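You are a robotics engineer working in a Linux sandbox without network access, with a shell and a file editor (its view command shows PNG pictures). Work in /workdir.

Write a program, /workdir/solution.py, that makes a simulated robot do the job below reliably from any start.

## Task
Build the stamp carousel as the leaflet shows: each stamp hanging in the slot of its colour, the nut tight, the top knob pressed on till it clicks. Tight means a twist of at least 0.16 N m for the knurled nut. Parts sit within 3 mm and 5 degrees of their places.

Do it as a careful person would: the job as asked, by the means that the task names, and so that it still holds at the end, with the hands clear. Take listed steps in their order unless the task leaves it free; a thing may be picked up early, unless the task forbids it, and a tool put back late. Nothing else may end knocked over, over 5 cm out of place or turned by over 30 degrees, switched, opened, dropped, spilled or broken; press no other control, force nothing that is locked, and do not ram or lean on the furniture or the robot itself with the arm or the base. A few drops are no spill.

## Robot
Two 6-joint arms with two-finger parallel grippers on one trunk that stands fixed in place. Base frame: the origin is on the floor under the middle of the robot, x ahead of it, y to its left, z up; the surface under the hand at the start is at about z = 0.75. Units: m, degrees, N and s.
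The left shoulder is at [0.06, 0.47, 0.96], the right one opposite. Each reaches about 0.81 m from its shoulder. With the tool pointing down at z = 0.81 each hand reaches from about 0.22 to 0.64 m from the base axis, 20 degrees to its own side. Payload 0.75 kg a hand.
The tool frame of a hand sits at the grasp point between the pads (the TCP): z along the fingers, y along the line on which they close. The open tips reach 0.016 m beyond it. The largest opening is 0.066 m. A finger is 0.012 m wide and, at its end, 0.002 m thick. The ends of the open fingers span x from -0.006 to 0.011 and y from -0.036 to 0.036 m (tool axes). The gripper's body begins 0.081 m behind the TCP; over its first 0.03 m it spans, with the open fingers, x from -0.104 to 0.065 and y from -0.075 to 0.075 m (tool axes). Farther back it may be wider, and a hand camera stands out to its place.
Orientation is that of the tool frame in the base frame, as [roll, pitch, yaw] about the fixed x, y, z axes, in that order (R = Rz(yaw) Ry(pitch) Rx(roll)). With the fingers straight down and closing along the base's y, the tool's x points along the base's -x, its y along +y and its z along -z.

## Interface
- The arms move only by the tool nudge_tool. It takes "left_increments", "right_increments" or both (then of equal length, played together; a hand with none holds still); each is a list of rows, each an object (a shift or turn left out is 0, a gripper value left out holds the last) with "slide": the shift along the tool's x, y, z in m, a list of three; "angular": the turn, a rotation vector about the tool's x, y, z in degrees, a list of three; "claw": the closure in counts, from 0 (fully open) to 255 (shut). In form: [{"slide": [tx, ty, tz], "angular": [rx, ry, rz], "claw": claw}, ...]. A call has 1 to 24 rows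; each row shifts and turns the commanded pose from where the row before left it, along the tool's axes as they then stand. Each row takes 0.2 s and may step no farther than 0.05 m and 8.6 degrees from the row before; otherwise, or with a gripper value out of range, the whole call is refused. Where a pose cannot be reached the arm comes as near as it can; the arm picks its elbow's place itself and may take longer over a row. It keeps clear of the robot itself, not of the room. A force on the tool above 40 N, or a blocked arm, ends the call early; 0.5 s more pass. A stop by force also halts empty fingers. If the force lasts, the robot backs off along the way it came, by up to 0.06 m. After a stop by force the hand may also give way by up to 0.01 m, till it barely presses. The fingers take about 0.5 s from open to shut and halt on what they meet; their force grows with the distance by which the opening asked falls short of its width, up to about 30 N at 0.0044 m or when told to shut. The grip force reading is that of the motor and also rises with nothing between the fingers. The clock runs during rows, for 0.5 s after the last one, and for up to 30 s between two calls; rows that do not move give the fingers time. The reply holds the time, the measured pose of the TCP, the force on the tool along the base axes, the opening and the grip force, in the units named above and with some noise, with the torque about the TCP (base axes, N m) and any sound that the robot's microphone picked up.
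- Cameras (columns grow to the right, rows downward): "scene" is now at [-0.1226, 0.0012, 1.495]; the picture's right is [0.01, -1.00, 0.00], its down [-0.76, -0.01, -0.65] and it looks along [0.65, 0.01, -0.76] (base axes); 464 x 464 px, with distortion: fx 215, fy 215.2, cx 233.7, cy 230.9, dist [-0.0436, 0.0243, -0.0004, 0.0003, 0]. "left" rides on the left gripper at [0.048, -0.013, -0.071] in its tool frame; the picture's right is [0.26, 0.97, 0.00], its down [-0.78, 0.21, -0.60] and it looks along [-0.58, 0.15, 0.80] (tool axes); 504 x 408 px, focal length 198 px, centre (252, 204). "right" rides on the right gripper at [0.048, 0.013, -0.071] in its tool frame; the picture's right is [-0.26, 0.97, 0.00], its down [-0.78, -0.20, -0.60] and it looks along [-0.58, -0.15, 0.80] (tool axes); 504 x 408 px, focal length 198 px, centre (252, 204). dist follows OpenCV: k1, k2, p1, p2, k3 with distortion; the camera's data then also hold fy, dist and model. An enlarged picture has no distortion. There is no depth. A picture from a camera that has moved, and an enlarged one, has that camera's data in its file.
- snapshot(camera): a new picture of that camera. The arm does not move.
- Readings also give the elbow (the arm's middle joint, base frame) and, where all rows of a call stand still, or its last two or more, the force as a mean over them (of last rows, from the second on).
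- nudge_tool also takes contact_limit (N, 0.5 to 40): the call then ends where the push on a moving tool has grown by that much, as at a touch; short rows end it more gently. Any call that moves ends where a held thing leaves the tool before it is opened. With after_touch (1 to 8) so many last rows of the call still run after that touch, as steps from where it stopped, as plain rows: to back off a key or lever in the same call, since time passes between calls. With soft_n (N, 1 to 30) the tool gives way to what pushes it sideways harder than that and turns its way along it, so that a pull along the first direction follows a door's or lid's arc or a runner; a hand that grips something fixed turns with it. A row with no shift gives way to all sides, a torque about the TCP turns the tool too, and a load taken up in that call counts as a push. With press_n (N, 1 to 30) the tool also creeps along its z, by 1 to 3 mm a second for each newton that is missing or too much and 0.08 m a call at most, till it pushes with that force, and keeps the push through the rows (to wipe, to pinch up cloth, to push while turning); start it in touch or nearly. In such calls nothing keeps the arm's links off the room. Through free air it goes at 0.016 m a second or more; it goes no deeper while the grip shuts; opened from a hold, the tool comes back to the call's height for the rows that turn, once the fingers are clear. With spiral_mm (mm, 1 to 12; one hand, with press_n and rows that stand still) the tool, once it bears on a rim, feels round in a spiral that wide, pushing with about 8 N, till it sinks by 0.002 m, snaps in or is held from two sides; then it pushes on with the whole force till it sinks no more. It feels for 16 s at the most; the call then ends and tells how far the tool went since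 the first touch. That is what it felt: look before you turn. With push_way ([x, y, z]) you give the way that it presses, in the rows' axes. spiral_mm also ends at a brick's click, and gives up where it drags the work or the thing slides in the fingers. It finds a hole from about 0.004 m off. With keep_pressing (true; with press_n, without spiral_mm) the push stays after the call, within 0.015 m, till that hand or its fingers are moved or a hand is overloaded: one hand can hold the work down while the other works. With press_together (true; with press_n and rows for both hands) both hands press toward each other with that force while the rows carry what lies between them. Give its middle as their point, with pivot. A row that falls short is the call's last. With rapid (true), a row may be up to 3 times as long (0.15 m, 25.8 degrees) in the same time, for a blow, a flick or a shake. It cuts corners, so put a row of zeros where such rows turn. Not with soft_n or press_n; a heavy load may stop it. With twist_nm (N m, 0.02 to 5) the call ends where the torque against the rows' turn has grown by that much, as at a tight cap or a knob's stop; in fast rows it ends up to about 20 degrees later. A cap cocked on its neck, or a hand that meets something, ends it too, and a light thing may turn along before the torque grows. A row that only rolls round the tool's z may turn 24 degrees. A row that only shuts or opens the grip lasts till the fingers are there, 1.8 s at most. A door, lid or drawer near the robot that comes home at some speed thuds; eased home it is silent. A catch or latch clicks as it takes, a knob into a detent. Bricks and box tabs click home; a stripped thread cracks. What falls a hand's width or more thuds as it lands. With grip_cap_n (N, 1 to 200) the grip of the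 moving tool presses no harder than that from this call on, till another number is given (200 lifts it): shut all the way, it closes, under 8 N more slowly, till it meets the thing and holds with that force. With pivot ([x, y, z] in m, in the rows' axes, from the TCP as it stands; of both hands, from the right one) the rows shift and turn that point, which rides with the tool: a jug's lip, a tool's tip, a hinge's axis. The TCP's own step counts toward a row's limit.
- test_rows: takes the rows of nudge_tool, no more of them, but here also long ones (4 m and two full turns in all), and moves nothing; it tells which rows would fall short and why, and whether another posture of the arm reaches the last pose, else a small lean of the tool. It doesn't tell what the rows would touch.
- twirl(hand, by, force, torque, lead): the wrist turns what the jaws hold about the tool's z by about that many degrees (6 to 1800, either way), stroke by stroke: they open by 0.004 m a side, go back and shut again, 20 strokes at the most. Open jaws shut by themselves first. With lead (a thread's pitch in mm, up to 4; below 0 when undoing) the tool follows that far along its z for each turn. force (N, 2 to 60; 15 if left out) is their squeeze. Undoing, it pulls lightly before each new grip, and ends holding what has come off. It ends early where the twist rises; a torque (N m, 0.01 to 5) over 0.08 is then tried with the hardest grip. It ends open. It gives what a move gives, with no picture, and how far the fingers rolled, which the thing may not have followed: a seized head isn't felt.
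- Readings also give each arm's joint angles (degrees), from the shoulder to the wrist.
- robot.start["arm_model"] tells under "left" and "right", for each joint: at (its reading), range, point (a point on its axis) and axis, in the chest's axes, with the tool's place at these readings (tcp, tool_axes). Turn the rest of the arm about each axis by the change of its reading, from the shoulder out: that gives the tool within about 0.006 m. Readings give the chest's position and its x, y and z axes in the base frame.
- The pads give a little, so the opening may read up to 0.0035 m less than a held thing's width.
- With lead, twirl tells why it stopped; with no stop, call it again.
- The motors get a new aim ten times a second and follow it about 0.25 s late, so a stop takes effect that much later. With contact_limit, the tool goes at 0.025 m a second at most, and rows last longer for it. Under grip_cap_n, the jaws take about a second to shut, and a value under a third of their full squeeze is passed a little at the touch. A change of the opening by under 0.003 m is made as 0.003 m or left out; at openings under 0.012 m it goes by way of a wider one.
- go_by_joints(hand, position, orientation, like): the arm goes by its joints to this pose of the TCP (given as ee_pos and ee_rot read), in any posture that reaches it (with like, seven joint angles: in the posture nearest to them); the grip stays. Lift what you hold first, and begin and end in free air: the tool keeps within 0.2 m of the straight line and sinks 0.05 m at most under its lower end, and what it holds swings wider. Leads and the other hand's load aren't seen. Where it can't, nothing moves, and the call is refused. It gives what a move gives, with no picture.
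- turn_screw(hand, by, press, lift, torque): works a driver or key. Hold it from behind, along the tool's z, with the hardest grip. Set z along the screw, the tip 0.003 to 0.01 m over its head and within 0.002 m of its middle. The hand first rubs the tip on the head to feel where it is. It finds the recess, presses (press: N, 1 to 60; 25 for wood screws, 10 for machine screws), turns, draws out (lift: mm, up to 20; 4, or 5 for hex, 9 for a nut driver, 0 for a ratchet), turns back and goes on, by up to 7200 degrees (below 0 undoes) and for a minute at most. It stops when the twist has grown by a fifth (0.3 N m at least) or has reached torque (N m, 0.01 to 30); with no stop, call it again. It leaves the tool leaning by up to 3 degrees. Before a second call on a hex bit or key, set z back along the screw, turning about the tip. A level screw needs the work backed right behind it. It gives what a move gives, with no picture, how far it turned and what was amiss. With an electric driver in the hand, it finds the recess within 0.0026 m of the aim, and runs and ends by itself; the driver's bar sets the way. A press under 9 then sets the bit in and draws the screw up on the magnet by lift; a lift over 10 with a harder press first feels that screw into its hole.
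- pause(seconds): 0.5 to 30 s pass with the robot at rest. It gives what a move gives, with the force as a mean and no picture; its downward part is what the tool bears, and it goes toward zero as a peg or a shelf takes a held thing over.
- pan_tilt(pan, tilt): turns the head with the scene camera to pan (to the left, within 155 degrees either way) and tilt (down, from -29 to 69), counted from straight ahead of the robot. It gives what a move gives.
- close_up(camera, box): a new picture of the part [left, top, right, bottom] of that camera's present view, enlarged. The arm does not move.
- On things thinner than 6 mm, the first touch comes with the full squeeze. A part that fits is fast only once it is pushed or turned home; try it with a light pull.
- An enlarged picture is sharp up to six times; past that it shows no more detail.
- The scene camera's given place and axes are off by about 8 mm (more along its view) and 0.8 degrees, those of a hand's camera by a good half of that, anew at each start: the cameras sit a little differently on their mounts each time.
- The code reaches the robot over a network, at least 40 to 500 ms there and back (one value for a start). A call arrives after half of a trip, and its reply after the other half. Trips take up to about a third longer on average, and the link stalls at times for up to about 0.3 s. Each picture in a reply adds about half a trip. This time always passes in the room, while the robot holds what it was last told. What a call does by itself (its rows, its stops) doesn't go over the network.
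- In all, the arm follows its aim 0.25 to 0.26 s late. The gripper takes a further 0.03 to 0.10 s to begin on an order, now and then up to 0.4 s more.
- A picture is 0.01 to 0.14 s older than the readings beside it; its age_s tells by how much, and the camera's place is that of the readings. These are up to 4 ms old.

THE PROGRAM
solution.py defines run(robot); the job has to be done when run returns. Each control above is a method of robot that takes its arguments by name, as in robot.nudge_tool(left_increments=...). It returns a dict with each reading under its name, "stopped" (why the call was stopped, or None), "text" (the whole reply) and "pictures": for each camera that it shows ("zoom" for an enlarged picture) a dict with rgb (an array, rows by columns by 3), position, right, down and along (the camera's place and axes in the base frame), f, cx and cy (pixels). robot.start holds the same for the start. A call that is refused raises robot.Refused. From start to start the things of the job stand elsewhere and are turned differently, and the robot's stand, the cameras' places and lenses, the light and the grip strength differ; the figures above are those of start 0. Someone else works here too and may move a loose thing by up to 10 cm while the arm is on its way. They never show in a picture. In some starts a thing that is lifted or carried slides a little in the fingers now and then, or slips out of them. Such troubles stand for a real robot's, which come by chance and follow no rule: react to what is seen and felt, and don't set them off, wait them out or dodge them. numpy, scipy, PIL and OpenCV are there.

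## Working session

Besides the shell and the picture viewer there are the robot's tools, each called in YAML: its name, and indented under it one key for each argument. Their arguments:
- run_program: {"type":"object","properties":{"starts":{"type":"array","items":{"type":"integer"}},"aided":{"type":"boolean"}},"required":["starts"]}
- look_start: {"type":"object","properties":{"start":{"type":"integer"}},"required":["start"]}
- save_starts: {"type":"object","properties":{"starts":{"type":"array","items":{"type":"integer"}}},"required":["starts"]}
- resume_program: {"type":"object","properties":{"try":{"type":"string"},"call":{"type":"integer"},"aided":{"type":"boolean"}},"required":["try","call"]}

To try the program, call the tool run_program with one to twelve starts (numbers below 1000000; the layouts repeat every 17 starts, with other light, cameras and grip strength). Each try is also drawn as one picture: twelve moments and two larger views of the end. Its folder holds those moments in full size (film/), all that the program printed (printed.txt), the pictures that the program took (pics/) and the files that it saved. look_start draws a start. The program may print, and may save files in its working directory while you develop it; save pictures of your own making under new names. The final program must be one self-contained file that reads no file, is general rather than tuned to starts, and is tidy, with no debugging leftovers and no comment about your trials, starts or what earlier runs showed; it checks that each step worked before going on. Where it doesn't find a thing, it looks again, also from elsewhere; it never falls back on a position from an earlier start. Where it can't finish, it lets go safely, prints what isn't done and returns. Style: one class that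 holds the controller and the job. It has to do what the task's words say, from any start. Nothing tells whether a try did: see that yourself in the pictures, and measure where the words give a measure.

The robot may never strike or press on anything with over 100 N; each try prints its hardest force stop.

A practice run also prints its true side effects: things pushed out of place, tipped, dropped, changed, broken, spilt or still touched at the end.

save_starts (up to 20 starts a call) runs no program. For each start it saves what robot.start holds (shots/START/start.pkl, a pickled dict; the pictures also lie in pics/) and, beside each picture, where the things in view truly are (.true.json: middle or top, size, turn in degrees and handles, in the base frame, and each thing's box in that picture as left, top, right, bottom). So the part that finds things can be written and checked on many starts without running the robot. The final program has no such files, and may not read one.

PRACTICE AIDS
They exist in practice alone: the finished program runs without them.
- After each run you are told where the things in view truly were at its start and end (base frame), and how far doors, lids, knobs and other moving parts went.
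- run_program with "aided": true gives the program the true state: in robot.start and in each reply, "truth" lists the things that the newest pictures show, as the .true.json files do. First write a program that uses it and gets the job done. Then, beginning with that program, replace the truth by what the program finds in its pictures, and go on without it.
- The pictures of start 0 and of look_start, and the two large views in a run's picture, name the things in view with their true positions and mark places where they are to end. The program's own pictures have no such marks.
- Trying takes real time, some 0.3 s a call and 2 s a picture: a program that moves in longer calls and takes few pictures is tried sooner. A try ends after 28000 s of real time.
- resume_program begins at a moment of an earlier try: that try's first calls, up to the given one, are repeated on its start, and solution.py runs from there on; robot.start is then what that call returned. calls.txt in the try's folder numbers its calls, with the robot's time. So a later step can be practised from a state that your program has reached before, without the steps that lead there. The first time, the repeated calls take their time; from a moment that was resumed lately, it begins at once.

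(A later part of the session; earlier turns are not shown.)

```bash
cd /workdir; cat dev/src/70_job*
```

```text
    # ------------------------------------------------------------------ parts on the post

    def seat_of(self, name):
        """Where a part of the stack comes to rest."""
        below = self.STACK[:self.STACK.index(name)]
        return self.things["foot"].position + UP * (self.DOME * MM + sum(self.shapes[part].height for part in below))

    def tip(self):
        return self.things["foot"].position + UP * self.shapes["foot"].height

    def shift_foot(self, shift):
        for name, thing in self.things.items():
            if name == "foot" or thing.place in ("post", "slot"):
                self.things[name] = self.moved(thing, shift * [1, 1, 0])

    def foot_stays(self):
        """Whether the scene camera shows the foot where it is thought to be; if not, its new place is noted."""
        parts = [self.things["foot"]] + [self.make_thing(name + " rim", self.seat_of(name)) for name in self.DISCS
                                         if self.things[name].place == "post"]
        view, step = self.look(self.head, self.middle(parts[0]), 0.19), 1.5 * MM
        shifts = self.grid(0.12, step).reshape(-1, 3)
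        scores = np.mean([self.evidence(view, part, shifts, step) for part in parts], axis=0)
        if scores.max() < max(scores[np.linalg.norm(shifts, axis=1) < 8 * MM].max() + 0.06, 0.25):
            return True
        self.shift_foot(shifts[scores.argmax()])
        return False

    def worker(self, kind, source, point, least=0):
        """The arm for work at point(arm) and its tilt: the one nearer the source, unless that has to tilt much."""
        tilts = {arm.name: self.tilt_for(arm, kind, point(arm), least) for arm in self.arms}
        arm = self.nearer(source)
        if tilts[arm.name] > max(self.EASY_TILT, min(tilts.values()) + 6):
            arm = self.other(arm)
        return arm, tilts[arm.name]

    def find_tip(self, arm, tilt):
        """The post's flat top as this arm's camera sees it from two sides, found along with the uppermost part."""
        views, post = [], self.make_thing("post", self.tip(), "foot")
        self.open_to(arm, self.OPENING)
        for aside in (0.02, -0.02):
            pose = self.pose(arm, post.position + UP * 0.03, self.bare(tilt, 16 * MM))
            self.travel(arm, self.within_reach(arm, self.shifted(pose, pose.rotation[:, 1] * aside)))
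            views.append(self.close_look(arm, post, 0.014))
        parts = [post] + [self.things[name] for name in self.STACK[3:] if self.things[name].place == "post"][-1:]
        flat = self.grid(10 * MM, MM / 2).reshape(-1, 3)
        shifts = np.vstack([flat + UP * rise * MM for rise in (-3, -1.5, 0, 1.5, 3)])
        top = post.position + np.vstack([self.circle(radius * MM, 0)[0] for radius in (1, 2.2)])
        scores = sum(self.evidence(view, part, shifts, MM / 2, True) for view, part in product(views, parts))
        scores -= 0.3 * sum(self.mottle(view, top + shifts[:, None]) for view in views)
        fits = [self.fit(views, self.moved(post, shifts[k]), (2, 2, 1), reaches=(0.7, 0.5, 0.5))
                for k in np.argsort(-scores)[:4]]
        post = max(fits, key=lambda fit: self.explained(views, fit))
        if post.quality < 0.22:
            raise RuntimeError("the post is not where it was")
        self.shift_foot(post.position - self.tip())
        return post.position

    def enter(self, arm, tip, depth):
        """Turns the held part down over the tip of the post, feeling around if it does not go on."""
        self.travel(arm, self.pose(arm, tip + UP * 8 * MM, arm.held, 15), margin=0.012)
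        if not self.foot_stays():
            raise RuntimeError("the foot has moved")
        around = [radius * np.array([np.cos(angle), np.sin(angle), 0]) for radius, count in ((0, 2), (1.2, 6), (2.4, 9))
                  for angle in np.arange(count) * 2 * np.pi / count]
        for offset in around:
            point = tip + offset * MM
            self.measure_hold(arm)
            self.move(arm, self.pose(arm, point + UP * 3 * MM, arm.held, 15), pace=4 * MM, tolerance=(0.5, 1.5))
            poses = [self.pose(arm, point + UP * height, arm.held, turn)
                     for height, turn in zip(np.linspace(2 * MM, -depth, 8), np.linspace(12, -15, 8))]
            self.follow(arm, poses)
            miss = self.measure_hold(arm).position - tip
            if miss[2] < -depth / 2 and np.hypot(*miss[:2]) < 5 * MM:
                return point
            self.move(arm, self.pose(arm, point + UP * 5 * MM, arm.held), pace=4 * MM)
        raise RuntimeError(f"the {arm.held.thing.name} does not go onto the post")

    def find_on_post(self, arm, name, tilt):
        """Looks for a part on the post, at its seat and above. Returns how far above its seat it is, or None."""
        thing, seat = self.things[name], self.seat_of(name)
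        guess = Record(**{**vars(thing), "position": seat, "rotation": self.upright(thing.rotation)})
        self.open_to(arm, self.OPENING)
        self.travel(arm, self.viewpoint(arm, self.middle(guess), max(tilt, 20), 0, 0.08, 0.018))
        view = self.close_look(arm, guess, 0.02)
        heights, fits = np.arange(0, min(self.tip()[2] - seat[2], 0.06) + 4 * MM, 2 * MM), []
        for radius in (2 * MM, 10 * MM):
            best = max((self.search([view], self.moved(guess, UP * height), radius, yaws=self.yaws(guess))
                        for height in heights), key=lambda trial: trial.score)
            fits.append(self.fit([view], best, (1, 1, 3), (2, 2, 3 * (name in self.DISCS))))
            if fits[0].quality > 0.6:
                break
        found = self.likeliest([view], fits)
        if found.quality < 0.4:
            thing.place = "lost"
            return None
        self.shift_foot(found.position - seat)
        found.place, self.things[name] = "post", found
        return found.position[2] - seat[2]

    def bring(self, name, depth):
        """Fetches a part of the stack and starts it on the post. Returns the arm, its tilt and the post's tip."""
        self.ready(name)
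        if np.hypot(*(self.things[name].position - self.tip())[:2]) < 0.015:
            self.shift_foot(self.things[name].position - self.tip())
            raise RuntimeError(f"the {name} is on the post already")
        arm, tilt = self.worker(name, self.things[name].position, lambda arm: self.tip() + UP * 8 * MM)
        tip = self.find_tip(arm, tilt)
        self.fetch(arm, name, tilt)
        return arm, tilt, self.enter(arm, tip, depth)

    def height_on_post(self, name):
        """How far above its seat a part is that was last seen at the post, or None if it is not on it."""
        thing = self.things[name]
        if np.hypot(*(thing.position - self.tip())[:2]) > 0.02:
            return None
        arm = self.nearer(self.tip())
        return self.find_on_post(arm, name, self.tilt_for(arm, thing.kind, self.seat_of(name)))

    def thread(self, name, stop=0.0):
        """Puts a part over the post and lets it down to its seat, or to stop metres above."""
        if name == "large disc":
            self.make_room(self.things["foot"].position, self.DISCS[name].rim * MM, name, self.right)
        height = self.height_on_post(name)
        if height is None or height > stop + self.DOWN:
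            arm, tilt, tip = self.bring(name, 7 * MM)
            palm = (arm.held.point[2] + 0.074) / -arm.held.up[2]
            bottom = max(self.seat_of(name)[2] + (stop - 3 * MM if stop else MM), tip[2] - palm)
            self.move(arm, self.pose(arm, np.r_[tip[:2], bottom], arm.held), pace=6 * MM)
            self.release(arm, "post", max(tip[2] + 0.03 - bottom - self.shapes[name].height, 0.03))
            self.things[name].position = self.seat_of(name)
            height = self.find_on_post(arm, name, tilt)
        if height is None or height > stop + self.DOWN:
            raise RuntimeError(f"the {name} is not down on the post")

    def twist(self, arm):
        """The torque with which the wrist turns the held part clockwise about the vertical."""
        axis = self.reading(arm)[1][:, 2]
        return np.dot(self.state[arm.name + "_torque"], axis) / axis[2]

    def stroke(self, arm, hold, path, first, last, push=0.0):
        """Turns the hand about the vertical from first to last, with the hold at the point path(turn)."""
        turns = np.linspace(first, last, int(abs(last - first) / (4 if push else 8)) + 2)[1:]
        self.follow(arm, [self.pose(arm, path(turn), hold, turn) for turn in turns], push=push)

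    def tighten(self, name):
        """Puts the nut on and screws it down, stroke by stroke, until the wrist feels it go tight."""
        self.thread(name, self.THREAD * MM)
        arm, nut = self.nearer(self.tip()), self.things[name]
        sweep = 75 if self.tilt_for(arm, name, nut.position) == 0 else 45
        grip = self.grip(name, self.tilt_for(arm, name, nut.position + UP * 5 * MM, turn=sweep))
        width, home = self.GRIPS[name][0] * MM + self.PLAY, nut.position
        self.open_to(arm, width)
        self.travel(arm, self.within_reach(arm, self.pose(arm, nut.position + UP * 0.025, grip, sweep)))
        for _ in range(int(self.THREAD / self.PITCH * 360 / sweep)):
            nut = self.confirm([self.close_look(arm, nut)], nut, 3 * MM) or self.lose(self.things[name])
            self.shift_foot(nut.position - self.tip())
            self.things[name] = nut
            self.move(arm, self.pose(arm, nut.position - UP * MM, grip, sweep), pace=4 * MM, tolerance=(1.2, 2.5))
            self.open_to(arm, 0)
            if not self.grips(arm, nut):
                raise RuntimeError("the fingers do not get hold of the nut")
            tight = self.screw(arm, nut, home, sweep)
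            self.open_to(arm, width)
            if tight:
                self.move(arm, self.within_reach(arm, self.shifted(self.present(arm, grip.point), UP * 0.03)))
                if nut.position[2] > self.seat_of(name)[2] + 4 * MM:
                    raise RuntimeError("the nut jams above its seat")
                return
            nut = self.moved(nut, -UP * self.PITCH * MM * sweep / 180)
            self.stroke(arm, grip, lambda _: nut.position, -sweep, sweep)
        raise RuntimeError("the nut does not go tight")

    def screw(self, arm, nut, home, sweep):
        """One stroke with the nut in the fingers, which also keeps the foot from creeping away from home.

        Notes the twists that it feels, and returns whether three of the latest were those of a tight nut.
        """
        hold = self.hold_on(arm, nut)
        start = self.present(arm, hold.point).point
        way = np.clip((home - nut.position) / 2, -6 * MM, 6 * MM) * [1, 1, 0] - UP * self.PITCH * MM * sweep / 180

        def path(turn):
            return start + way * (sweep - turn) / (2 * sweep)

        def felt(rise, latest):
            """How many of the latest twists lay this far above that of the free nut."""
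            return sum(twist - min(np.median(self.twists[:12]), 0.1) >= rise for twist in self.twists[-latest:])

        turn, tight = sweep, False
        while turn > -sweep and not tight:
            snug = felt(self.TIGHT / 2, 2)
            step = min(5 if felt(self.TIGHT, 1) else 10 if snug else 15, turn + sweep)
            self.stroke(arm, hold, path, turn, turn - step, 10 if snug else 4)
            turn -= step
            self.twists.append(self.twist(arm))
            tight = felt(self.TIGHT, 1) and felt(self.TIGHT, 8) >= 3
        self.follow(arm, [self.present(arm, hold.point)], rest=1)
        return tight

    def press_on(self, name):
        """Puts the knob on the post and presses harder and harder until it clicks."""
        height = self.height_on_post(name)
        if height is None or not self.clicked:
            self.clicked = False
            if height is None:
                arm, tilt, _ = self.bring(name, 4 * MM)
            else:
                arm = self.nearer(self.tip())
                tilt = self.tilt_for(arm, name, self.tip())
                self.pick(arm, name, tilt, 0)
            spot = arm.held.thing.position[:2]
            for push in (4, 8, 12, 16, 20, 24, 28, 32):
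                if not self.clicked:
                    self.follow(arm, [self.pose(arm, np.r_[spot, arm.held.thing.position[2]], arm.held)], 4, push)
            self.release(arm, "post", 0.04)
            height = self.find_on_post(arm, name, tilt)
        if height is None or height > self.DOWN or not self.clicked:
            raise RuntimeError(f"the {name} has not clicked on")

    # ------------------------------------------------------------------ stamps

    def hanging(self, disc, slot, radius=None):
        """Where the base of a stamp is that hangs in a slot, at its seat or radius mm from the post."""
        return self.slot_point(disc, slot, radius or self.DISCS[disc.kind].seat) - UP * self.SHOULDER * MM

    def shoulder_of(self, stamp):
        """The middle of the underside of a stamp's cap."""
        return stamp.position + stamp.rotation[:, 2] * self.SHOULDER * MM

    def bearing_of(self, arm, disc, slot):
        """The angle in degrees from the side of the disc that faces the arm to a slot, anticlockwise."""
        way, front = self.hanging(disc, slot) - disc.position, arm.shoulder - disc.position
        return np.angle(complex(*way[:2]) / complex(*front[:2]), deg=True)

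    def turn_disc(self, disc):
        """Notes a new pose of a disc, and of the stamps that hang in it."""
        before, self.things[disc.name] = self.things[disc.name], disc
        turn = disc.rotation @ before.rotation.T
        for colour in self.DISCS[disc.name].colours:
            stamp = self.things[colour]
            if stamp.place == "slot":
                stamp.position = disc.position + turn @ (stamp.position - before.position)
                stamp.rotation = turn @ stamp.rotation

    def measure_disc(self, view, name):
        """Finds a disc on the post in a picture, and notes how it has turned and where the foot is."""
        known = self.things[name]
        for radius in (7 * MM, 0.025):
            guesses = known, self.search([view], known, radius, yaws=self.yaws(known))
            disc = self.likeliest([view], [self.fit([view], guess, (3, 3, 1), (2, 2, 3)) for guess in guesses])
            if disc.quality > 0.5:
                break
        if disc.quality < 0.35:
            raise RuntimeError(f"the {name} is not in its place")
        self.name_slots([view], disc)
        self.shift_foot(disc.position - known.position)
        self.turn_disc(disc)
        return disc

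    def check_slots(self, arm, name, tilt):
        """Looks at a disc from above. Returns the slots whose stamps are missing or off their seats."""
        centre, model = self.things[name].position, self.DISCS[name]
        front = self.unit((arm.shoulder - centre) * [1, 1, 0])
        self.open_to(arm, self.OPENING)
        for turn in (0, 35):
            self.travel(arm, self.viewpoint(arm, centre + front * 0.025, tilt, turn, 0.1, 0.02))
            view = self.close_look(arm, self.things[name], 0.012)
            disc, missed = self.measure_disc(view, name), []
            for slot, colour in enumerate(model.colours):
                if self.things[colour].place in ("slot", "lost") and abs(self.bearing_of(arm, disc, slot)) < 100:
                    seat, stamp = self.slot_point(disc, slot, model.seat), self.make_thing("stamp", UP, colour, "slot")
                    stamp.position, stamp.rotation = seat - disc.rotation[:, 2] * self.SHOULDER * MM, disc.rotation
                    outward = self.unit(self.slot_point(disc, slot, model.rim) - seat)
                    guesses = [self.search([view], self.moved(stamp, outward * out * MM), 2 * MM)
                               for out in range(0, 16, 3)]
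                    stamp = self.fit([view], max(guesses, key=lambda guess: guess.score), (2, 2, 0.5))
                    if stamp.quality - self.mismatch([view], stamp) > 0.35:
                        self.things[colour] = stamp
                    elif self.things[colour].place == "slot":
                        missed.append(self.things[colour])
            if not missed:
                break
        for stamp in missed:
            stamp.place = "lost"
        stamps = [self.things[colour] for colour in model.colours]
        return [slot for slot, stamp in enumerate(stamps) if stamp.place != "slot"
                or np.hypot(*(self.shoulder_of(stamp) - self.slot_point(disc, slot, model.seat))[:2]) > 2 * MM]

    def swing(self, arm, disc, slot, angle):
        """Takes the held stamp to the end of its slot, turns the disc with it by angle degrees and sets it down."""
        seat, poses, turned = self.DISCS[disc.name].seat, [], Record(**vars(disc))
        self.move(arm, self.pose(arm, self.hanging(disc, slot, seat - 1) + UP * self.LIFT, arm.held), pace=3 * MM)
        for share in np.linspace(0, 1, int(abs(angle) / 6) + 2):
            turned.rotation = disc.rotation @ self.spin(UP * angle * DEG * share)
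            poses.append(self.pose(arm, self.hanging(turned, slot, seat - 0.7) + UP * self.LIFT, arm.held))
        self.follow(arm, poses, rest=1)
        self.turn_disc(turned)
        self.move(arm, self.shifted(poses[-1], -UP * (self.LIFT + MM)), pace=2 * MM)
        self.release(arm, "slot", 0.03)
        stamp = self.things[self.DISCS[disc.name].colours[slot]]
        stamp.position, stamp.rotation = self.hanging(turned, slot), np.eye(3)

    def slide_in(self, arm, name, slot, tilt):
        """Fetches a slot's stamp and brings its neck into the mouth of the slot."""
        model = self.DISCS[name]
        colour = model.colours[slot]
        mouth = self.hanging(self.things[name], slot, model.rim + 20)
        self.make_room(mouth, self.shapes["stamp"].radius + 2 * MM, colour, arm)
        self.fetch(arm, colour, tilt)

        def at(radius):
            return self.pose(arm, self.hanging(self.things[name], slot, radius) + UP * lift, arm.held)

        for lift in self.LIFT + np.array([0, 2.5, -2.5]) * MM:
            self.travel(arm, self.shifted(at(model.rim + 20), UP * 0.045), margin=0.01)
            self.measure_disc(self.close_look(arm, self.things[name]), name)
            if abs(self.bearing_of(arm, self.things[name], slot)) > 60:
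                raise RuntimeError(f"the {name} has turned")
            self.measure_hold(arm)
            self.move(arm, at(model.rim + 20))
            self.move(arm, at(model.rim + 8), pace=5 * MM, tolerance=(0.8, 2))
            self.move(arm, at(model.rim - 6), pace=3 * MM)
            if np.hypot(*(self.measure_hold(arm).position - self.things[name].position)[:2]) < (model.rim - 2) * MM:
                return
            self.move(arm, at(model.rim + 20), pace=5 * MM)
        raise RuntimeError(f"the {colour} stamp does not go into its slot")

    def hang(self, name):
        """Sees to the open slot that is nearest to the arm. Returns whether all six stamps are on their seats."""
        model, centre = self.DISCS[name], self.seat_of(name) + UP * (self.PLATE - self.SHOULDER) * MM + UP * self.LIFT
        arm, tilt = self.worker("stamp", self.stock, lambda arm: centre + self.unit(
            (arm.shoulder - centre) * [1, 1, 0]) * 0.75 * model.seat * MM, least=8)
        open_slots = self.check_slots(arm, name, tilt)
        if not open_slots:
            return True
        bearings = [self.bearing_of(arm, self.things[name], slot) for slot in range(6)]
        slot = min(open_slots, key=lambda slot: abs(bearings[slot]))
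        rest = [other for other in open_slots if other != slot]
        if abs(bearings[slot]) > 42:
            rest, way = [slot], np.sign(bearings[slot])
            slot = max((other for other in range(6) if abs(bearings[other]) <= 42),
                       key=lambda other: way * bearings[other])
        if self.things[model.colours[slot]].place == "slot":
            self.pick(arm, model.colours[slot], tilt, 3 * MM)
        else:
            self.slide_in(arm, name, slot, tilt)
        disc, angle = self.things[name], 0
        if rest:
            ahead = min((((other - slot + 2.5) % 6 - 2.5) for other in rest), key=abs)
            angle = -np.sign(ahead) * 30 - self.bearing_of(arm, disc, slot)
        self.swing(arm, disc, slot, angle)
        return False

    def make_room(self, centre, radius, spared, taker):
        """Moves aside the loose parts that reach into a level circle or above it."""
        for name in list(self.things):
            if self.things[name].place == "desk" and name not in ("foot", spared):
                x, y, reach, top = self.cylinders(self.things[name]).T
                inside = np.hypot(x - centre[0], y - centre[1]) < reach + radius + 4 * MM
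                if np.any(inside & (top > centre[2] - 4 * MM)):
                    self.shift_aside(name, taker, 8)

    # ------------------------------------------------------------------ the job

    def recover(self):
        """Empties the hands safely after a step has gone wrong."""
        for arm in self.arms:
            if arm.held:
                self.empty(arm)
            elif self.tool(arm)[0][2] < self.DESK + self.shapes["foot"].height + 0.03:
                self.open_to(arm, min(arm.width + self.PLAY, self.OPENING) if arm.width > 0.01 else 0.03)
                self.move(arm, self.within_reach(arm, self.shifted(self.present(arm, np.zeros(3)), UP * 0.04)))
        for arm in self.arms:
            self.park(arm)
        if self.done:
            self.foot_stays()

    def empty(self, arm):
        """Leaves the held part on the post or in a slot if it is there, and else on a free spot of the desk."""
        thing = arm.held.thing
        aside = np.hypot(*(thing.position - self.tip())[:2])
        discs = [self.things[name] for name, model in self.DISCS.items() if thing.name in model.colours]
        if not self.grips(arm, thing):
            self.release(arm, "lost", 0.04)
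        elif aside < 5 * MM and thing.position[2] < self.tip()[2] - 3 * MM:
            self.release(arm, "lost", self.tip()[2] + 0.03 - thing.position[2])
        elif discs and aside < (self.DISCS[discs[0].name].rim - 3) * MM and thing.position[2] < discs[0].position[2]:
            self.release(arm, "slot", 0.03)
        else:
            if discs and thing.position[2] < discs[0].position[2] and aside < (self.DISCS[discs[0].name].rim + 19) * MM:
                outward = self.unit((thing.position - self.tip()) * [1, 1, 0])
                self.move(arm, self.shifted(self.present(arm, arm.held.point), outward * 0.022))
            tilt = int(np.degrees(np.arctan2(-arm.held.up[0], -arm.held.up[2])))
            spot = self.free_spot(thing, 0.7 * arm.shoulder[1], [(arm, np.clip(tilt, 0, 30))])
            self.put_down(arm, spot, None if -10 < tilt < 45 else 0)

    def attempt(self, step, name, tries=7):
        """Runs a step, and again after putting things right whenever it goes wrong."""
        for left in range(tries, 0, -1):
            try:
                if left < tries:
                    self.recover()
                return step(name)
            except self.troubles as trouble:
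                self.note(trouble)
                if left == 1:
                    raise

    @staticmethod
    def note(trouble):
        print(f"Trouble: {trouble}.")

    def fill(self, name):
        if not any(self.attempt(self.hang, name) for _ in range(20)):
            raise RuntimeError(f"the stamps do not stay in the {name}")

    def prepare(self, _):
        """Starts afresh: calibrates the arms and cameras and finds all parts."""
        self.things, self.trays, self.pegs = {}, [], []
        for eye in (*self.arms, self.head):
            eye.errors[:] = 0
        for arm in self.arms:
            self.anchor(arm)
        self.calibrate()
        self.find_small_parts()
        self.survey = []

    def work(self):
        """Goes through the leaflet's steps, and says which of them are left if one cannot be done."""
        steps = [("find", self.prepare, "parts", 3), ("thread", self.thread, "short sleeve", 7),
                 ("thread", self.thread, "large disc", 7), ("fill", self.fill, "large disc", 1),
                 ("thread", self.thread, "long sleeve", 7), ("thread", self.thread, "small disc", 7),
                 ("fill", self.fill, "small disc", 1), ("thread", self.thread, "washer", 7),
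                 ("tighten", self.tighten, "nut", 7), ("press on", self.press_on, "knob", 7)]
        try:
            for _, *step in steps[self.done:]:
                self.attempt(*step)
                self.done += 1
            print("The carousel is built.")
        except self.troubles:
            print("Not done:", "; ".join(f"{verb} the {name}" for verb, _, name, _ in steps[self.done:]))
        try:
            self.attempt(lambda _: self.recover(), "hands", 3)
        except self.troubles:
            print("The hands could not be put away.")
```

```bash
cd /workdir; cat dev/harness.py; for s in 136 141; do echo == $s; grep -iE "twist|tight" runs/039_start$s/log.txt | cut -c1-170 | head -70; done
```

```text
import pickle as _pk, time as _time, os as _os, traceback as _tb, glob as _glob
np.set_printoptions(suppress=True,precision=1,linewidth=200)
class Logged:
    """dev only: logs every call"""
    def __init__(s,robot):
        s.r=robot; s.start=robot.start; s.Refused=robot.Refused; s.n=0; s.f=open('calls.pkl','wb'); s.put('start',{},robot.start)
    def put(s,name,kw,r):
        d={k:v for k,v in r.items() if k!='pictures'}
        d['pictures']={c:{k:(cv2.imencode('.png',v)[1] if k=='rgb' else v) for k,v in p.items()} for c,p in r.get('pictures',{}).items()}
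        _pk.dump((name,kw,d),s.f); s.f.flush()
    def __getattr__(s,name):
        def f(**kw):
            s.n+=1
            try: r=getattr(s.r,name)(**kw)
            except s.Refused as e:
                _pk.dump((name,kw,{'refused':str(e)}),s.f); log('REFUSED',name,e); raise
            s.put(name,kw,r)
            x=[l for l in r['text'].split('\n') if not l.startswith(('clock','left_','right_','chest','head','left joints','right joints','pictures'))]
            x=[l for l in x if not l.startswith('stops so far')]
            if x and name not in('snapshot','close_up'): log('TEXT',name,x)
            return r
        return f
_L={}
def log(*a):
    with open('log.txt','a') as f: print(_L['r'].n if 'r' in _L else 0,*a,file=f)
def _overlay(J,view,things,tag):
    im=(255*(view.rgb/255.)**.7).astype(np.uint8)
    for t in things:
        P,_=J.contour(view,t); ok=J.visible(view,t,P)
        for (u,v),o in zip(J.project(view,P),ok):
            if 0<=u<im.shape[1] and 0<=v<im.shape[0]: im[int(v),int(u)]=(0,255,0) if o else (255,0,0)
    cv2.putText(im,'%d %s'%(_L['r'].n,tag),(4,14),0,.5,(255,255,0)); _os.makedirs('dbg',exist_ok=True); cv2.imwrite('dbg/%04d_%s.jpg'%(_L['r'].n,tag.replace(' ','_')),im[...,::-1],[1,92])
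def lean(R): return np.degrees(R[:2,2])
class Dev(StampCarousel):
    seen=[]
    def look(s,*a,**k):
        s.last=super().look(*a,**k); s.seen=s.seen[-20:] if len(s.seen)>60 and 0 else s.seen; s.seen.append(s.last); s.seen[:-4]=[None]*len(s.seen[:-4]); return s.last
    def confirm(s,views,thing,*a,**k):
        f=super().confirm(views,thing,*a,**k)
        log('confirm',thing.name,*(('q%.2f'%f.quality,(f.position-thing.position)/MM,lean(f.rotation),'yaw %.1f'%np.degrees(s.angle_of(f.rotation@thing.rotation.T)[2])) if f else ('NONE',)))
        for i,v in enumerate(views[-2:]): _overlay(s,v,[f or thing],'confirm%d %s'%(i,thing.name))
        return f
    def inspect(s,g,again=True):
        f=super().inspect(g,again); V=s.seen[-2:]
        log('inspect',g.name,s.middle(g)/MM,*(('q%.2f m%.2f'%(f.quality,f.quality-s.mismatch(V,f)),s.middle(f)/MM,f.position[2]/MM//.1/10,'axis',f.rotation[:,2]*100) if f else ('NONE',)))
        for i,v in enumerate(V): _overlay(s,v,[f or g],'inspect%d %s'%(i,g.name))
        return f
    def check_colour(s,view,t):
        names=[n for n,x in s.things.items() if x.kind=='stamp']; c=s.unlike(s.shade([view],t),names); o=np.argsort(c)
        log('colour',t.name,'%.2f'%c[names.index(t.name)],[(names[k],round(c[k],2)) for k in o[:2]].__repr__().replace('np.float64','')); return super().check_colour(view,t)
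    def measure_hold(s,arm,needed=True):
        h=arm.held; p,u=h.point.copy(),h.up.copy()
        try: f=super().measure_hold(arm,needed); log('hold',arm.name,f.name,'q%.2f'%f.quality,'w%.1f'%(arm.width/MM),h.point/MM,'d',(h.point-p)/MM,np.degrees(np.cross(u,h.up))); return f
        finally: _overlay(s,s.last,[h.thing],'hold '+h.thing.name)
    def settle(s,arm,pose,tol):
        n=_L['r'].n; m=s.miss(arm,pose); r=super().settle(arm,pose,tol); log('  settle',m/MM,'->',s.miss(arm,pose)/MM,_L['r'].n-n); return r
    def move(s,arm,pose,*a,**k):
        r=super().move(arm,pose,*a,**k)
        if not k.get('tolerance'): log('  move',pose.point/MM,s.miss(arm,pose)/MM,'F',np.array(s.state[arm.name+'_ft_force']))
        return r
    def pick(s,arm,name,tilt,*a,**k): log('PICK',arm.name,name,tilt,s.things[name].position/MM); return super().pick(arm,name,tilt,*a,**k)
    def save(s,tag=''):
        pass
        d={k:v for k,v in vars(s).items() if k not in("robot","shapes","last","seen","troubles","studied")}
        sv=d.pop('survey'); _pk.dump(d,open('state_%04d.pkl'%(_L['r'].n),'wb')); log('SAVE',tag,'t=%.0f cpu=%.0f'%(s.state['clock'],_time.process_time()))
def begin(robot,state=None):
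    r=_L['r']=Logged(robot)
    if state is None: return Dev(r)
    J=Dev.__new__(Dev); vars(J).update(_pk.load(open(state,'rb'))); J.robot=r; J.troubles=(RuntimeError,ValueError,LookupError,cv2.error,r.Refused); J.failed_grasps=[]; J.survey=[]; J.studied=[]; J.shapes={k:J.make_shape(k) for k in J.PARTS}; J.shapes['tray']=J.make_tray(); r.n=int(state[-8:-4]); return J
def _wrap(name,fmt=lambda r:''):
    def f(s,*a,**k):
        log('>'+name,*[(x.name if hasattr(x,'name') else (x/MM if isinstance(x,np.ndarray) else x)) for x in a if not isinstance(x,(list,)) and not callable(x) and (hasattr(x,'name') or not isinstance(x,Record))])
        r=getattr(StampCarousel,name)(s,*a,**k); t=fmt(r)
        if t!='': log('<'+name,t)
        return r
    setattr(Dev,name,f)
for _n in('find','stand_up','shift_aside','put_down','slide_in','swing','recover','empty','enter','scan'): _wrap(_n)
_wrap('find_on_post',lambda r:'none' if r is None else '%.1f'%(r/MM)); _wrap('foot_stays',str); _wrap('check_slots',str); _wrap('find_tip',lambda r:str(r/MM)); _wrap('free_spot',lambda r:str(r/MM))
def _attempt(s,step,name,*a):
    if s.done: s.save('before %s %s'%(step.__name__,name))
    return StampCarousel.attempt(s,step,name,*a)
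Dev.attempt=_attempt
def _note(s,t): log('TROUBLE',t,'|',' '.join('%s:%d'%(f.name,f.lineno) for f in _tb.extract_tb(t.__traceback__)[1:] if f.name!='f'))
Dev.note=_note
def _twist(s,arm): r=StampCarousel.twist(s,arm); log('   twist %.2f roll %.0f'%(r,np.degrees(arm.q[5]))); return r
Dev.twist=_twist
def _fop(s,arm,name,tilt):
    r=StampCarousel.find_on_post(s,arm,name,tilt); t=s.things[name]; log('on_post',name,'none' if r is None else '%.1f'%(r/MM),'q%.2f'%t.quality,lean(t.rotation)); _overlay(s,s.last,[t],'post '+name); return r
Dev.find_on_post=_fop
def _cs(s,arm,name,tilt):
    r=StampCarousel.check_slots(s,arm,name,tilt); d=s.things[name]; C=s.DISCS[name].colours; H=[(k,s.things[c]) for k,c in enumerate(C) if s.things[c].place=='slot']
    log('slots',arm.name,tilt,r,[(t.name,int(s.bearing_of(arm,d,k)),round(float(t.quality),2),round(float(np.hypot(*(s.shoulder_of(t)-s.slot_point(d,k,s.DISCS[name].seat))[:2])/MM),1)) for k,t in H]); _overlay(s,s.last,[d]+[t for k,t in H],'slots'); return r
Dev.check_slots=_cs
def main(robot,state=None):
    J=begin(robot,state)
    try: J.work()
    except Exception: log('CRASH',_tb.format_exc()); print('CRASH',_tb.format_exc()[-300:])
    J.save('end'); _overlay(J,J.look(J.head,J.tip()-UP*.08,.11),[],'end')
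def _cc(s,S):
    for e in (*s.arms,s.head): m=np.array([x.miss/MM for x in S if x.view.eye is e]); log('CAL',e.name,len(m),int((m<1).sum()),'med %.2f p90 %.2f'%(np.median(m),np.percentile(m,90)) if len(m) else '',np.degrees(e.errors[:6]) if e is not s.head else '')
    StampCarousel.check_calibration(s,S)
Dev.check_calibration=_cc
def _md(s,view,name):
    t=s.things[name]
    try:
        f=StampCarousel.measure_disc(s,view,name); log('disc',name,'q%.2f'%f.quality,(f.position-t.position)/MM,lean(f.rotation),'yaw %.1f'%np.degrees(s.angle_of(f.rotation@t.rotation.T)[2])); return f
    finally: _overlay(s,view,[s.things[name]],'disc')
Dev.measure_disc=_md
def _ft(s,arm,tilt):
    t=s.tip()
    try: r=StampCarousel.find_tip(s,arm,tilt); log('tip',arm.name,tilt,r/MM,(r-t)/MM); return r
    finally: _overlay(s,s.last,[s.make_thing('post',s.tip(),'foot')],'tip')
Dev.find_tip=_ft
def _ftr(s):
    StampCarousel.find_trays(s); log('TRAYS',[(t.position/MM,round(float(t.quality),2)) for t in s.trays])
Dev.find_trays=_ftr
def _gr(s,arm,thing,pose,*a):
    log('grasp',arm.name,thing.name,'room %.1f'%(s.grasp_room(arm,thing,pose)/MM),'z',pose.rotation[:,2]*100,'axis',thing.rotation[:,2]*100); return StampCarousel.grasp(s,arm,thing,pose,*a)
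Dev.grasp=_gr
== 136
581 SAVE before tighten nut t=980 cpu=64
644    twist -0.16 roll -43
645    twist 0.08 roll -23
646    twist 0.04 roll -11
647    twist -0.08 roll 11
648    twist -0.01 roll 32
649    twist 0.08 roll 50
650    twist 0.03 roll 58
657    twist -0.13 roll -43
658    twist -0.05 roll -23
659    twist -0.04 roll -1
660    twist 0.04 roll 21
661    twist 0.03 roll 41
662    twist 0.01 roll 58
669    twist -0.04 roll -44
670    twist 0.09 roll -24
671    twist -0.00 roll -1
672    twist 0.10 roll 21
673    twist 0.07 roll 41
674    twist 0.07 roll 58
681    twist -0.07 roll -43
682    twist 0.12 roll -24
683    twist 0.10 roll -11
684    twist 0.08 roll 11
685    twist 0.14 roll 32
686    twist 0.15 roll 42
687    twist 0.03 roll 52
688    twist 0.00 roll 58
696    twist -0.12 roll -44
697    twist 0.10 roll -24
698    twist 0.12 roll -1
699    twist 0.14 roll 11
700    twist 0.06 roll 23
701    twist 0.06 roll 43
702    twist 0.08 roll 58
710    twist -0.07 roll -44
711    twist 0.05 roll -23
712    twist 0.09 roll -2
713    twist 0.14 roll 21
714    twist 0.15 roll 32
715    twist 0.06 roll 43
716    twist 0.04 roll 58
724    twist 0.02 roll -44
725    twist 0.04 roll -24
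726    twist 0.06 roll -1
727    twist 0.10 roll 21
728    twist 0.10 roll 41
729    twist 0.05 roll 58
738    twist -0.14 roll -44
739    twist 0.04 roll -24
740    twist 0.05 roll -1
741    twist 0.11 roll 21
742    twist 0.07 roll 42
743    twist 0.04 roll 58
750    twist -0.06 roll -44
751    twist -0.03 roll -23
752    twist 0.07 roll -1
753    twist 0.09 roll 21
754    twist 0.13 roll 42
755    twist 0.16 roll 51
756    twist 0.06 roll 58
763    twist -0.10 roll -44
764    twist -0.10 roll -23
765    twist 0.09 roll -1
766    twist 0.16 roll 20
767    twist 0.14 roll 32
768    twist -0.00 roll 43
769    twist -0.03 roll 58
776    twist -0.06 roll -44
777    twist 0.12 roll -24
== 141
662 SAVE before tighten nut t=1165 cpu=65
753    twist -0.04 roll 31
754    twist 0.06 roll 13
755    twist 0.01 roll -5
756    twist 0.07 roll -23
757    twist 0.01 roll -41
758    twist 0.13 roll -57
765    twist -0.09 roll 31
766    twist -0.01 roll 13
767    twist -0.01 roll -5
768    twist 0.08 roll -23
769    twist -0.00 roll -41
770    twist 0.02 roll -57
777    twist -0.04 roll 31
778    twist 0.09 roll 14
779    twist 0.03 roll -5
780    twist 0.07 roll -23
781    twist 0.00 roll -41
782    twist 0.02 roll -57
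789    twist -0.01 roll 31
790    twist 0.15 roll 14
791    twist 0.06 roll 4
792    twist 0.08 roll -14
793    twist 0.10 roll -33
794    twist 0.00 roll -50
795    twist 0.07 roll -57
802    twist -0.13 roll 31
803    twist 0.06 roll 14
804    twist 0.09 roll -5
805    twist 0.04 roll -23
806    twist 0.04 roll -41
807    twist 0.14 roll -57
814    twist -0.06 roll 39
815    twist 0.00 roll 22
816    twist 0.03 roll 4
817    twist 0.03 roll -15
818    twist 0.09 roll -32
819    twist 0.05 roll -50
820    twist 0.03 roll -58
827    twist -0.06 roll 31
828    twist 0.05 roll 14
829    twist 0.02 roll -5
830    twist 0.13 roll -23
831    twist -0.00 roll -33
832    twist 0.04 roll -50
833    twist 0.06 roll -57
840    twist -0.00 roll 31
841    twist -0.12 roll 13
842    twist 0.05 roll -5
843    twist 0.13 roll -23
844    twist 0.12 roll -33
845    twist 0.04 roll -42
846    twist 0.00 roll -57
853    twist -0.04 roll 31
854    twist 0.09 roll 14
855    twist 0.03 roll -5
856    twist 0.07 roll -23
857    twist 0.04 roll -41
858    twist 0.00 roll -57
865    twist -0.07 roll 31
866    twist -0.02 roll 14
867    twist 0.02 roll -5
868    twist 0.07 roll -23
869    twist 0.04 roll -41
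870    twist 0.03 roll -57
880    twist 0.03 roll 31
881    twist -0.02 roll 14
882    twist 0.11 roll -5
883    twist 0.07 roll -23
884    twist 0.13 roll -41
```

```bash
cd /workdir; for d in runs/038_* runs/039_*; do echo "== $d"; grep -E "twist" $d/log.txt | awk '{ if (prev && $1>prev+1) printf " | "; printf "%d ", $3*100; prev=$1 } END {print ""}' | tail -c 330; grep -iE "nut|twist|N m" $d/printed.txt | cut -c1-200| tail -2; done; ls runs/039_start136
```

```text
== runs/038_start129
 5 6 7 5 8 5  | 5 5 6 7 7 9 10 4 10 7  | 2 9 12 6 6 6 9 5 5 6  | 8 6 9 9 4 4 8 8 6 5  | 4 5 5 9 8 10 10 9 8 9  | 6 9 4 9 11 8 6 7 10 11  | 5 3 7 8 9 8 11 5 7 9  | 7 9 7 10 4 10 7 6 10 7  | 5 6 7 8 4 6 6 8 7 12  | 4 7 6 6 3 9 10 6 11 5  | 10 0 6 5 7 7 12 10 7 6  | 5 6 4 9 11 7 6 10 6 9  | 2 6 7 6 5 6 9 10 9 5  | 5 3 10 31 34 36 
== runs/038_start130
8 6 7 8 5 5 7  | 8 8 7 10 9 6 7 10 4 3  | 8 11 6 7 5 9 7 7 6 6  | 8 11 10 1 6 6 8 8 8 7  | 7 10 7 8 8 8 9 6 5 6  | 13 9 8 10 6 9 8 7 4 5  | 6 10 3 10 8 8 8 7 6 7  | 8 8 8 6 6 8 10 7 8 8  | 7 9 6 6 12 9 7 4 6 3  | 8 5 9 6 8 9 6 4 8 8  | 7 9 11 7 5 8 9 9 9 7  | 9 9 9 11 4 8 8 8 7 8  | 7 10 8 6 10 11 10 8 4 8  | 8 7 9 19 31 31 32 
== runs/038_start132
 6 3 2 3  | 2 9 2 5 0 6  | -1 11 3 7 4 1  | -6 8 5 10 7 2  | -1 2 6 0 4 1  | -6 3 9 9 7 5  | 5 -2 9 12 5 5  | -1 -2 2 3 4 3  | -7 3 7 12 12 4  | 1 -1 8 4 5 7  | 3 10 11 4 13 18  | -9 4 1 -1 3 6 9  | 0 9 7 10 5 9  | 0 4 5 11 7 7  | -1 -2 0 12 4 3  | 5 0 2 2 0 2  | 1 5 7 4 8 3  | -8 6 9 10 8 10  | -3 1 12 8 8 3  | -5 12 28 34 30 
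== runs/038_start133
4 6 6 9 7 5 8  | 5 2 6 1 7 8 8 6 6 12  | 3 4 6 7 7 5 5 9 5 6  | 7 6 10 9 4 5 11 8 9 9  | 13 7 8 8 4 5 7 9 7 6  | 4 11 8 4 6 11 10 8 6 9  | 5 7 3 10 7 8 7 6 8 11  | 8 5 9 5 11 10 5 7 8 7  | 8 5 1 3 5 7 6 11 9 3  | 11 7 7 8 6 6 7 10 6 7  | 4 4 9 6 7 6 4 5 10 8  | 9 4 8 6 6 5 9 8 10 9  | 6 5 7 5 5 11 4 11 8 0  | 6 8 7 19 28 33 33 
== runs/039_start134

Not done: thread the large disc; fill the large disc; thread the long sleeve; thread the small disc; fill the small disc; thread the washer; tighten the nut; press on the knob
== runs/039_start135
 | 6 8 7 9 11 6 12 10 6 7  | 12 11 1 10 8 7 5 8 7 10  | 4 8 10 6 3 3 5 10 8 7  | 8 10 9 6 8 10 6 8 8 9  | 13 7 6 6 9 11 10 8 5 6  | 7 9 10 7 10 7 10 8 11 11  | 6 13 6 7 5 10 7 6 7 7  | 6 10 10 4 10 6 5 6 8 10  | 4 7 8 13 5 8 9 7 9 5  | 7 10 2 12 7 7 5 9 9 9  | 5 5 11 9 6 5 3 10 5 9  | 8 10 12 6 9 9 8 10 5 8  | 8 10 27 34 36 42 
== runs/039_start136
16 14 0 -3  | -6 12 9 8 7 11 21  | -13 5 5 9 -1 7 3  | -20 5 8 12 9 -1 6  | -5 -3 6 6 11 8 -1  | -4 3 11 9 5 10 8  | -3 7 6 2 7 8  | -9 10 8 6 9 7  | -4 3 9 13 14 10 -1  | -5 8 5 7 9 6  | -8 -4 3 8 5 13  | -5 6 2 12 10 5 1  | -10 11 6 1 10 8  | -11 8 11 11 15 7 -4 -9  | -5 9 5 10 8 7  | -9 14 10 2 13 15 10 -5  | -10 3 21 28 35 
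== runs/039_start137
2 8  | -4 3 4 7 4 6  | -1 4 6 3 1 5  | -2 -1 4 6 5 5  | 2 1 12 4 3 1  | -3 2 6 1 4 3  | -4 -1 3 3 2 10  | -4 -3 6 4 -2 7  | -5 1 1 9 4 10  | -5 10 7 0 3 4  | -1 -1 4 -1 -1 7  | 2 -2 3 3 -1 7  | -1 5 6 0 6 6  | -2 3 2 5 8 -1  | 2 -3 10 -1 4 6  | -2 3 12 5 2 3  | -4 5 3 5 4 6  | 0 4 5 6 6 6  | -1 -3 5 9 2 11  | -1 16 20 30 28 35 
== runs/039_start139
 1 0  | 5 6 4 5 8 2  | 7 5 7 2 7 2  | 2 4 8 1 7 5  | 3 2 8 4 7 3  | 5 0 4 5 0 4  | 2 -2 5 3 4 6  | 7 -1 6 6 7 4  | 11 6 4 0 7 5  | 11 4 4 7 7 3  | 6 4 4 4 2 2  | 1 6 2 8 3 2  | 3 9 2 3 4 4  | 5 3 2 9 1 2  | 2 0 3 1 1 4  | 1 -2 7 7 4 0  | 8 5 3 3 1 4  | 3 -1 -3 5 2 8  | 5 5 8 3 5 3  | 2 8 1 5 -2 6  | 7 5 2 1 7 19  | 13 24 24 38 
== runs/039_start140
  | 12 7 0 8 5 4  | 6 3 4 3 9 5  | 4 4 2 7 6 6  | 11 8 9 5 4 6  | 8 6 6 7 7 5  | 6 4 7 8 5 10  | 2 7 6 5 10 9  | 3 3 5 5 7 7  | 8 6 7 3 2 6  | 3 7 8 6 10 10  | 5 1 0 5 8 5  | 4 6 6 10 5 7  | 3 7 8 5 8 10  | 4 5 6 5 3 6  | 7 8 6 6 4 10  | 2 7 4 2 7 7  | 7 2 6 4 8 9  | 9 2 6 6 10 6  | -1 8 4 3 3 12  | 6 7 5 4 5 17  | 27 43 44 43 
== runs/039_start141
3 12 4 0  | -4 9 3 7 4 0  | -7 -2 2 7 4 3  | 3 -2 11 7 13 -1 0  | -1 3 10 1 2 5  | -4 1 3 7 5 7  | -5 9 9 10 8 12  | -2 2 -1 3 5 1 6  | -7 6 8 3 8 7  | -2 11 7 9 5 3  | -4 2 8 7 3 3  | -6 9 10 0 8 19  | -4 4 5 8 2 9 5  | 3 2 6 6 5 8  | -9 13 -6 5 4 16 17  | -10 6 0 6 4 14 9  | -2 3 6 6 2 8  | -5 13 -10 6 6 16 32  | 10 32 31 43 
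== runs/039_start143
 | 9 9 6 11 6 3 12 3 8 9  | 8 9 4 3 7 5 3 1 0 6  | 3 5 5 8 9 4 2 3 10 5  | 3 9 3 11 6 10 1 12 3 3  | 5 8 9 5 9 10 7 6 13 4  | 9 3 7 9 8 7 11 10 4 6  | 9 5 10 13 7 9 13 4 4 4  | 8 10 12 7 10 10 8 10 3 3  | 3 9 4 10 10 7 0 3 0 11  | 12 6 10 9 9 4 6 9 2 13  | 5 9 7 13 8 2 1 12 9 6  | 7 4 6 6 13 7 10 7 8 5  | 10 4 6 10 12 34 32 47 
== runs/039_start145
 3 4  | 4 7 2 13 8 7  | 7 10 2 5 5 8  | 4 6 3 3 7 6  | 4 3 4 13 7 7  | 7 1 11 5 9 2  | 2 -1 6 6 3 6  | 6 0 4 4 4 2  | 3 0 4 7 6 5  | 2 5 5 11 1 -2  | 5 7 7 10 5 8  | -1 3 3 2 1 4  | 3 7 6 10 8 4  | -1 3 10 1 7 7  | -1 1 3 10 5 3  | -4 9 0 5 8 3  | 4 7 6 3 7 7  | 5 7 7 3 1 6  | -3 8 3 -2 5 6  | -3 6 -3 3 0 1  | 7 26 24 40 48 40 
== runs/039_start148
1 5 10  | 9 3 3 8 3 9  | 6 4 5 10 5 9  | 8 4 -2 1 8 8  | 7 -3 3 1 9 6  | 13 27 16 28 28 18 9 21 23 18 17  | -2 33 31 23 3 19  | 37 39 22 12 23 31 22 24 11 18 18  | 36 38 28 15 19 33 26 21 9 12  | 23 10 35 28 25 11 25 28 22 7  | 24 34 26 15 30 24 17 8 28  | 31 24 12 27 30 22 12 27 27 24 23  | 24 30 17 21 11 8  | 14 25 21 7 20 2 
Not done: tighten the nut; press on the knob
calls.pkl
calls.txt
dbg
film
film.png
log.txt
pics
printed.txt
solution.py
state_0102.pkl
state_0133.pkl
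state_0165.pkl
state_0193.pkl
state_0221.pkl
state_0250.pkl
state_0275.pkl
state_0299.pkl
state_0325.pkl
state_0328.pkl
state_0361.pkl
state_0392.pkl
state_0421.pkl
state_0445.pkl
state_0470.pkl
state_0495.pkl
state_0520.pkl
state_0544.pkl
state_0547.pkl
state_0581.pkl
state_0983.pkl
state_1109.pkl
state_1111.pkl
```

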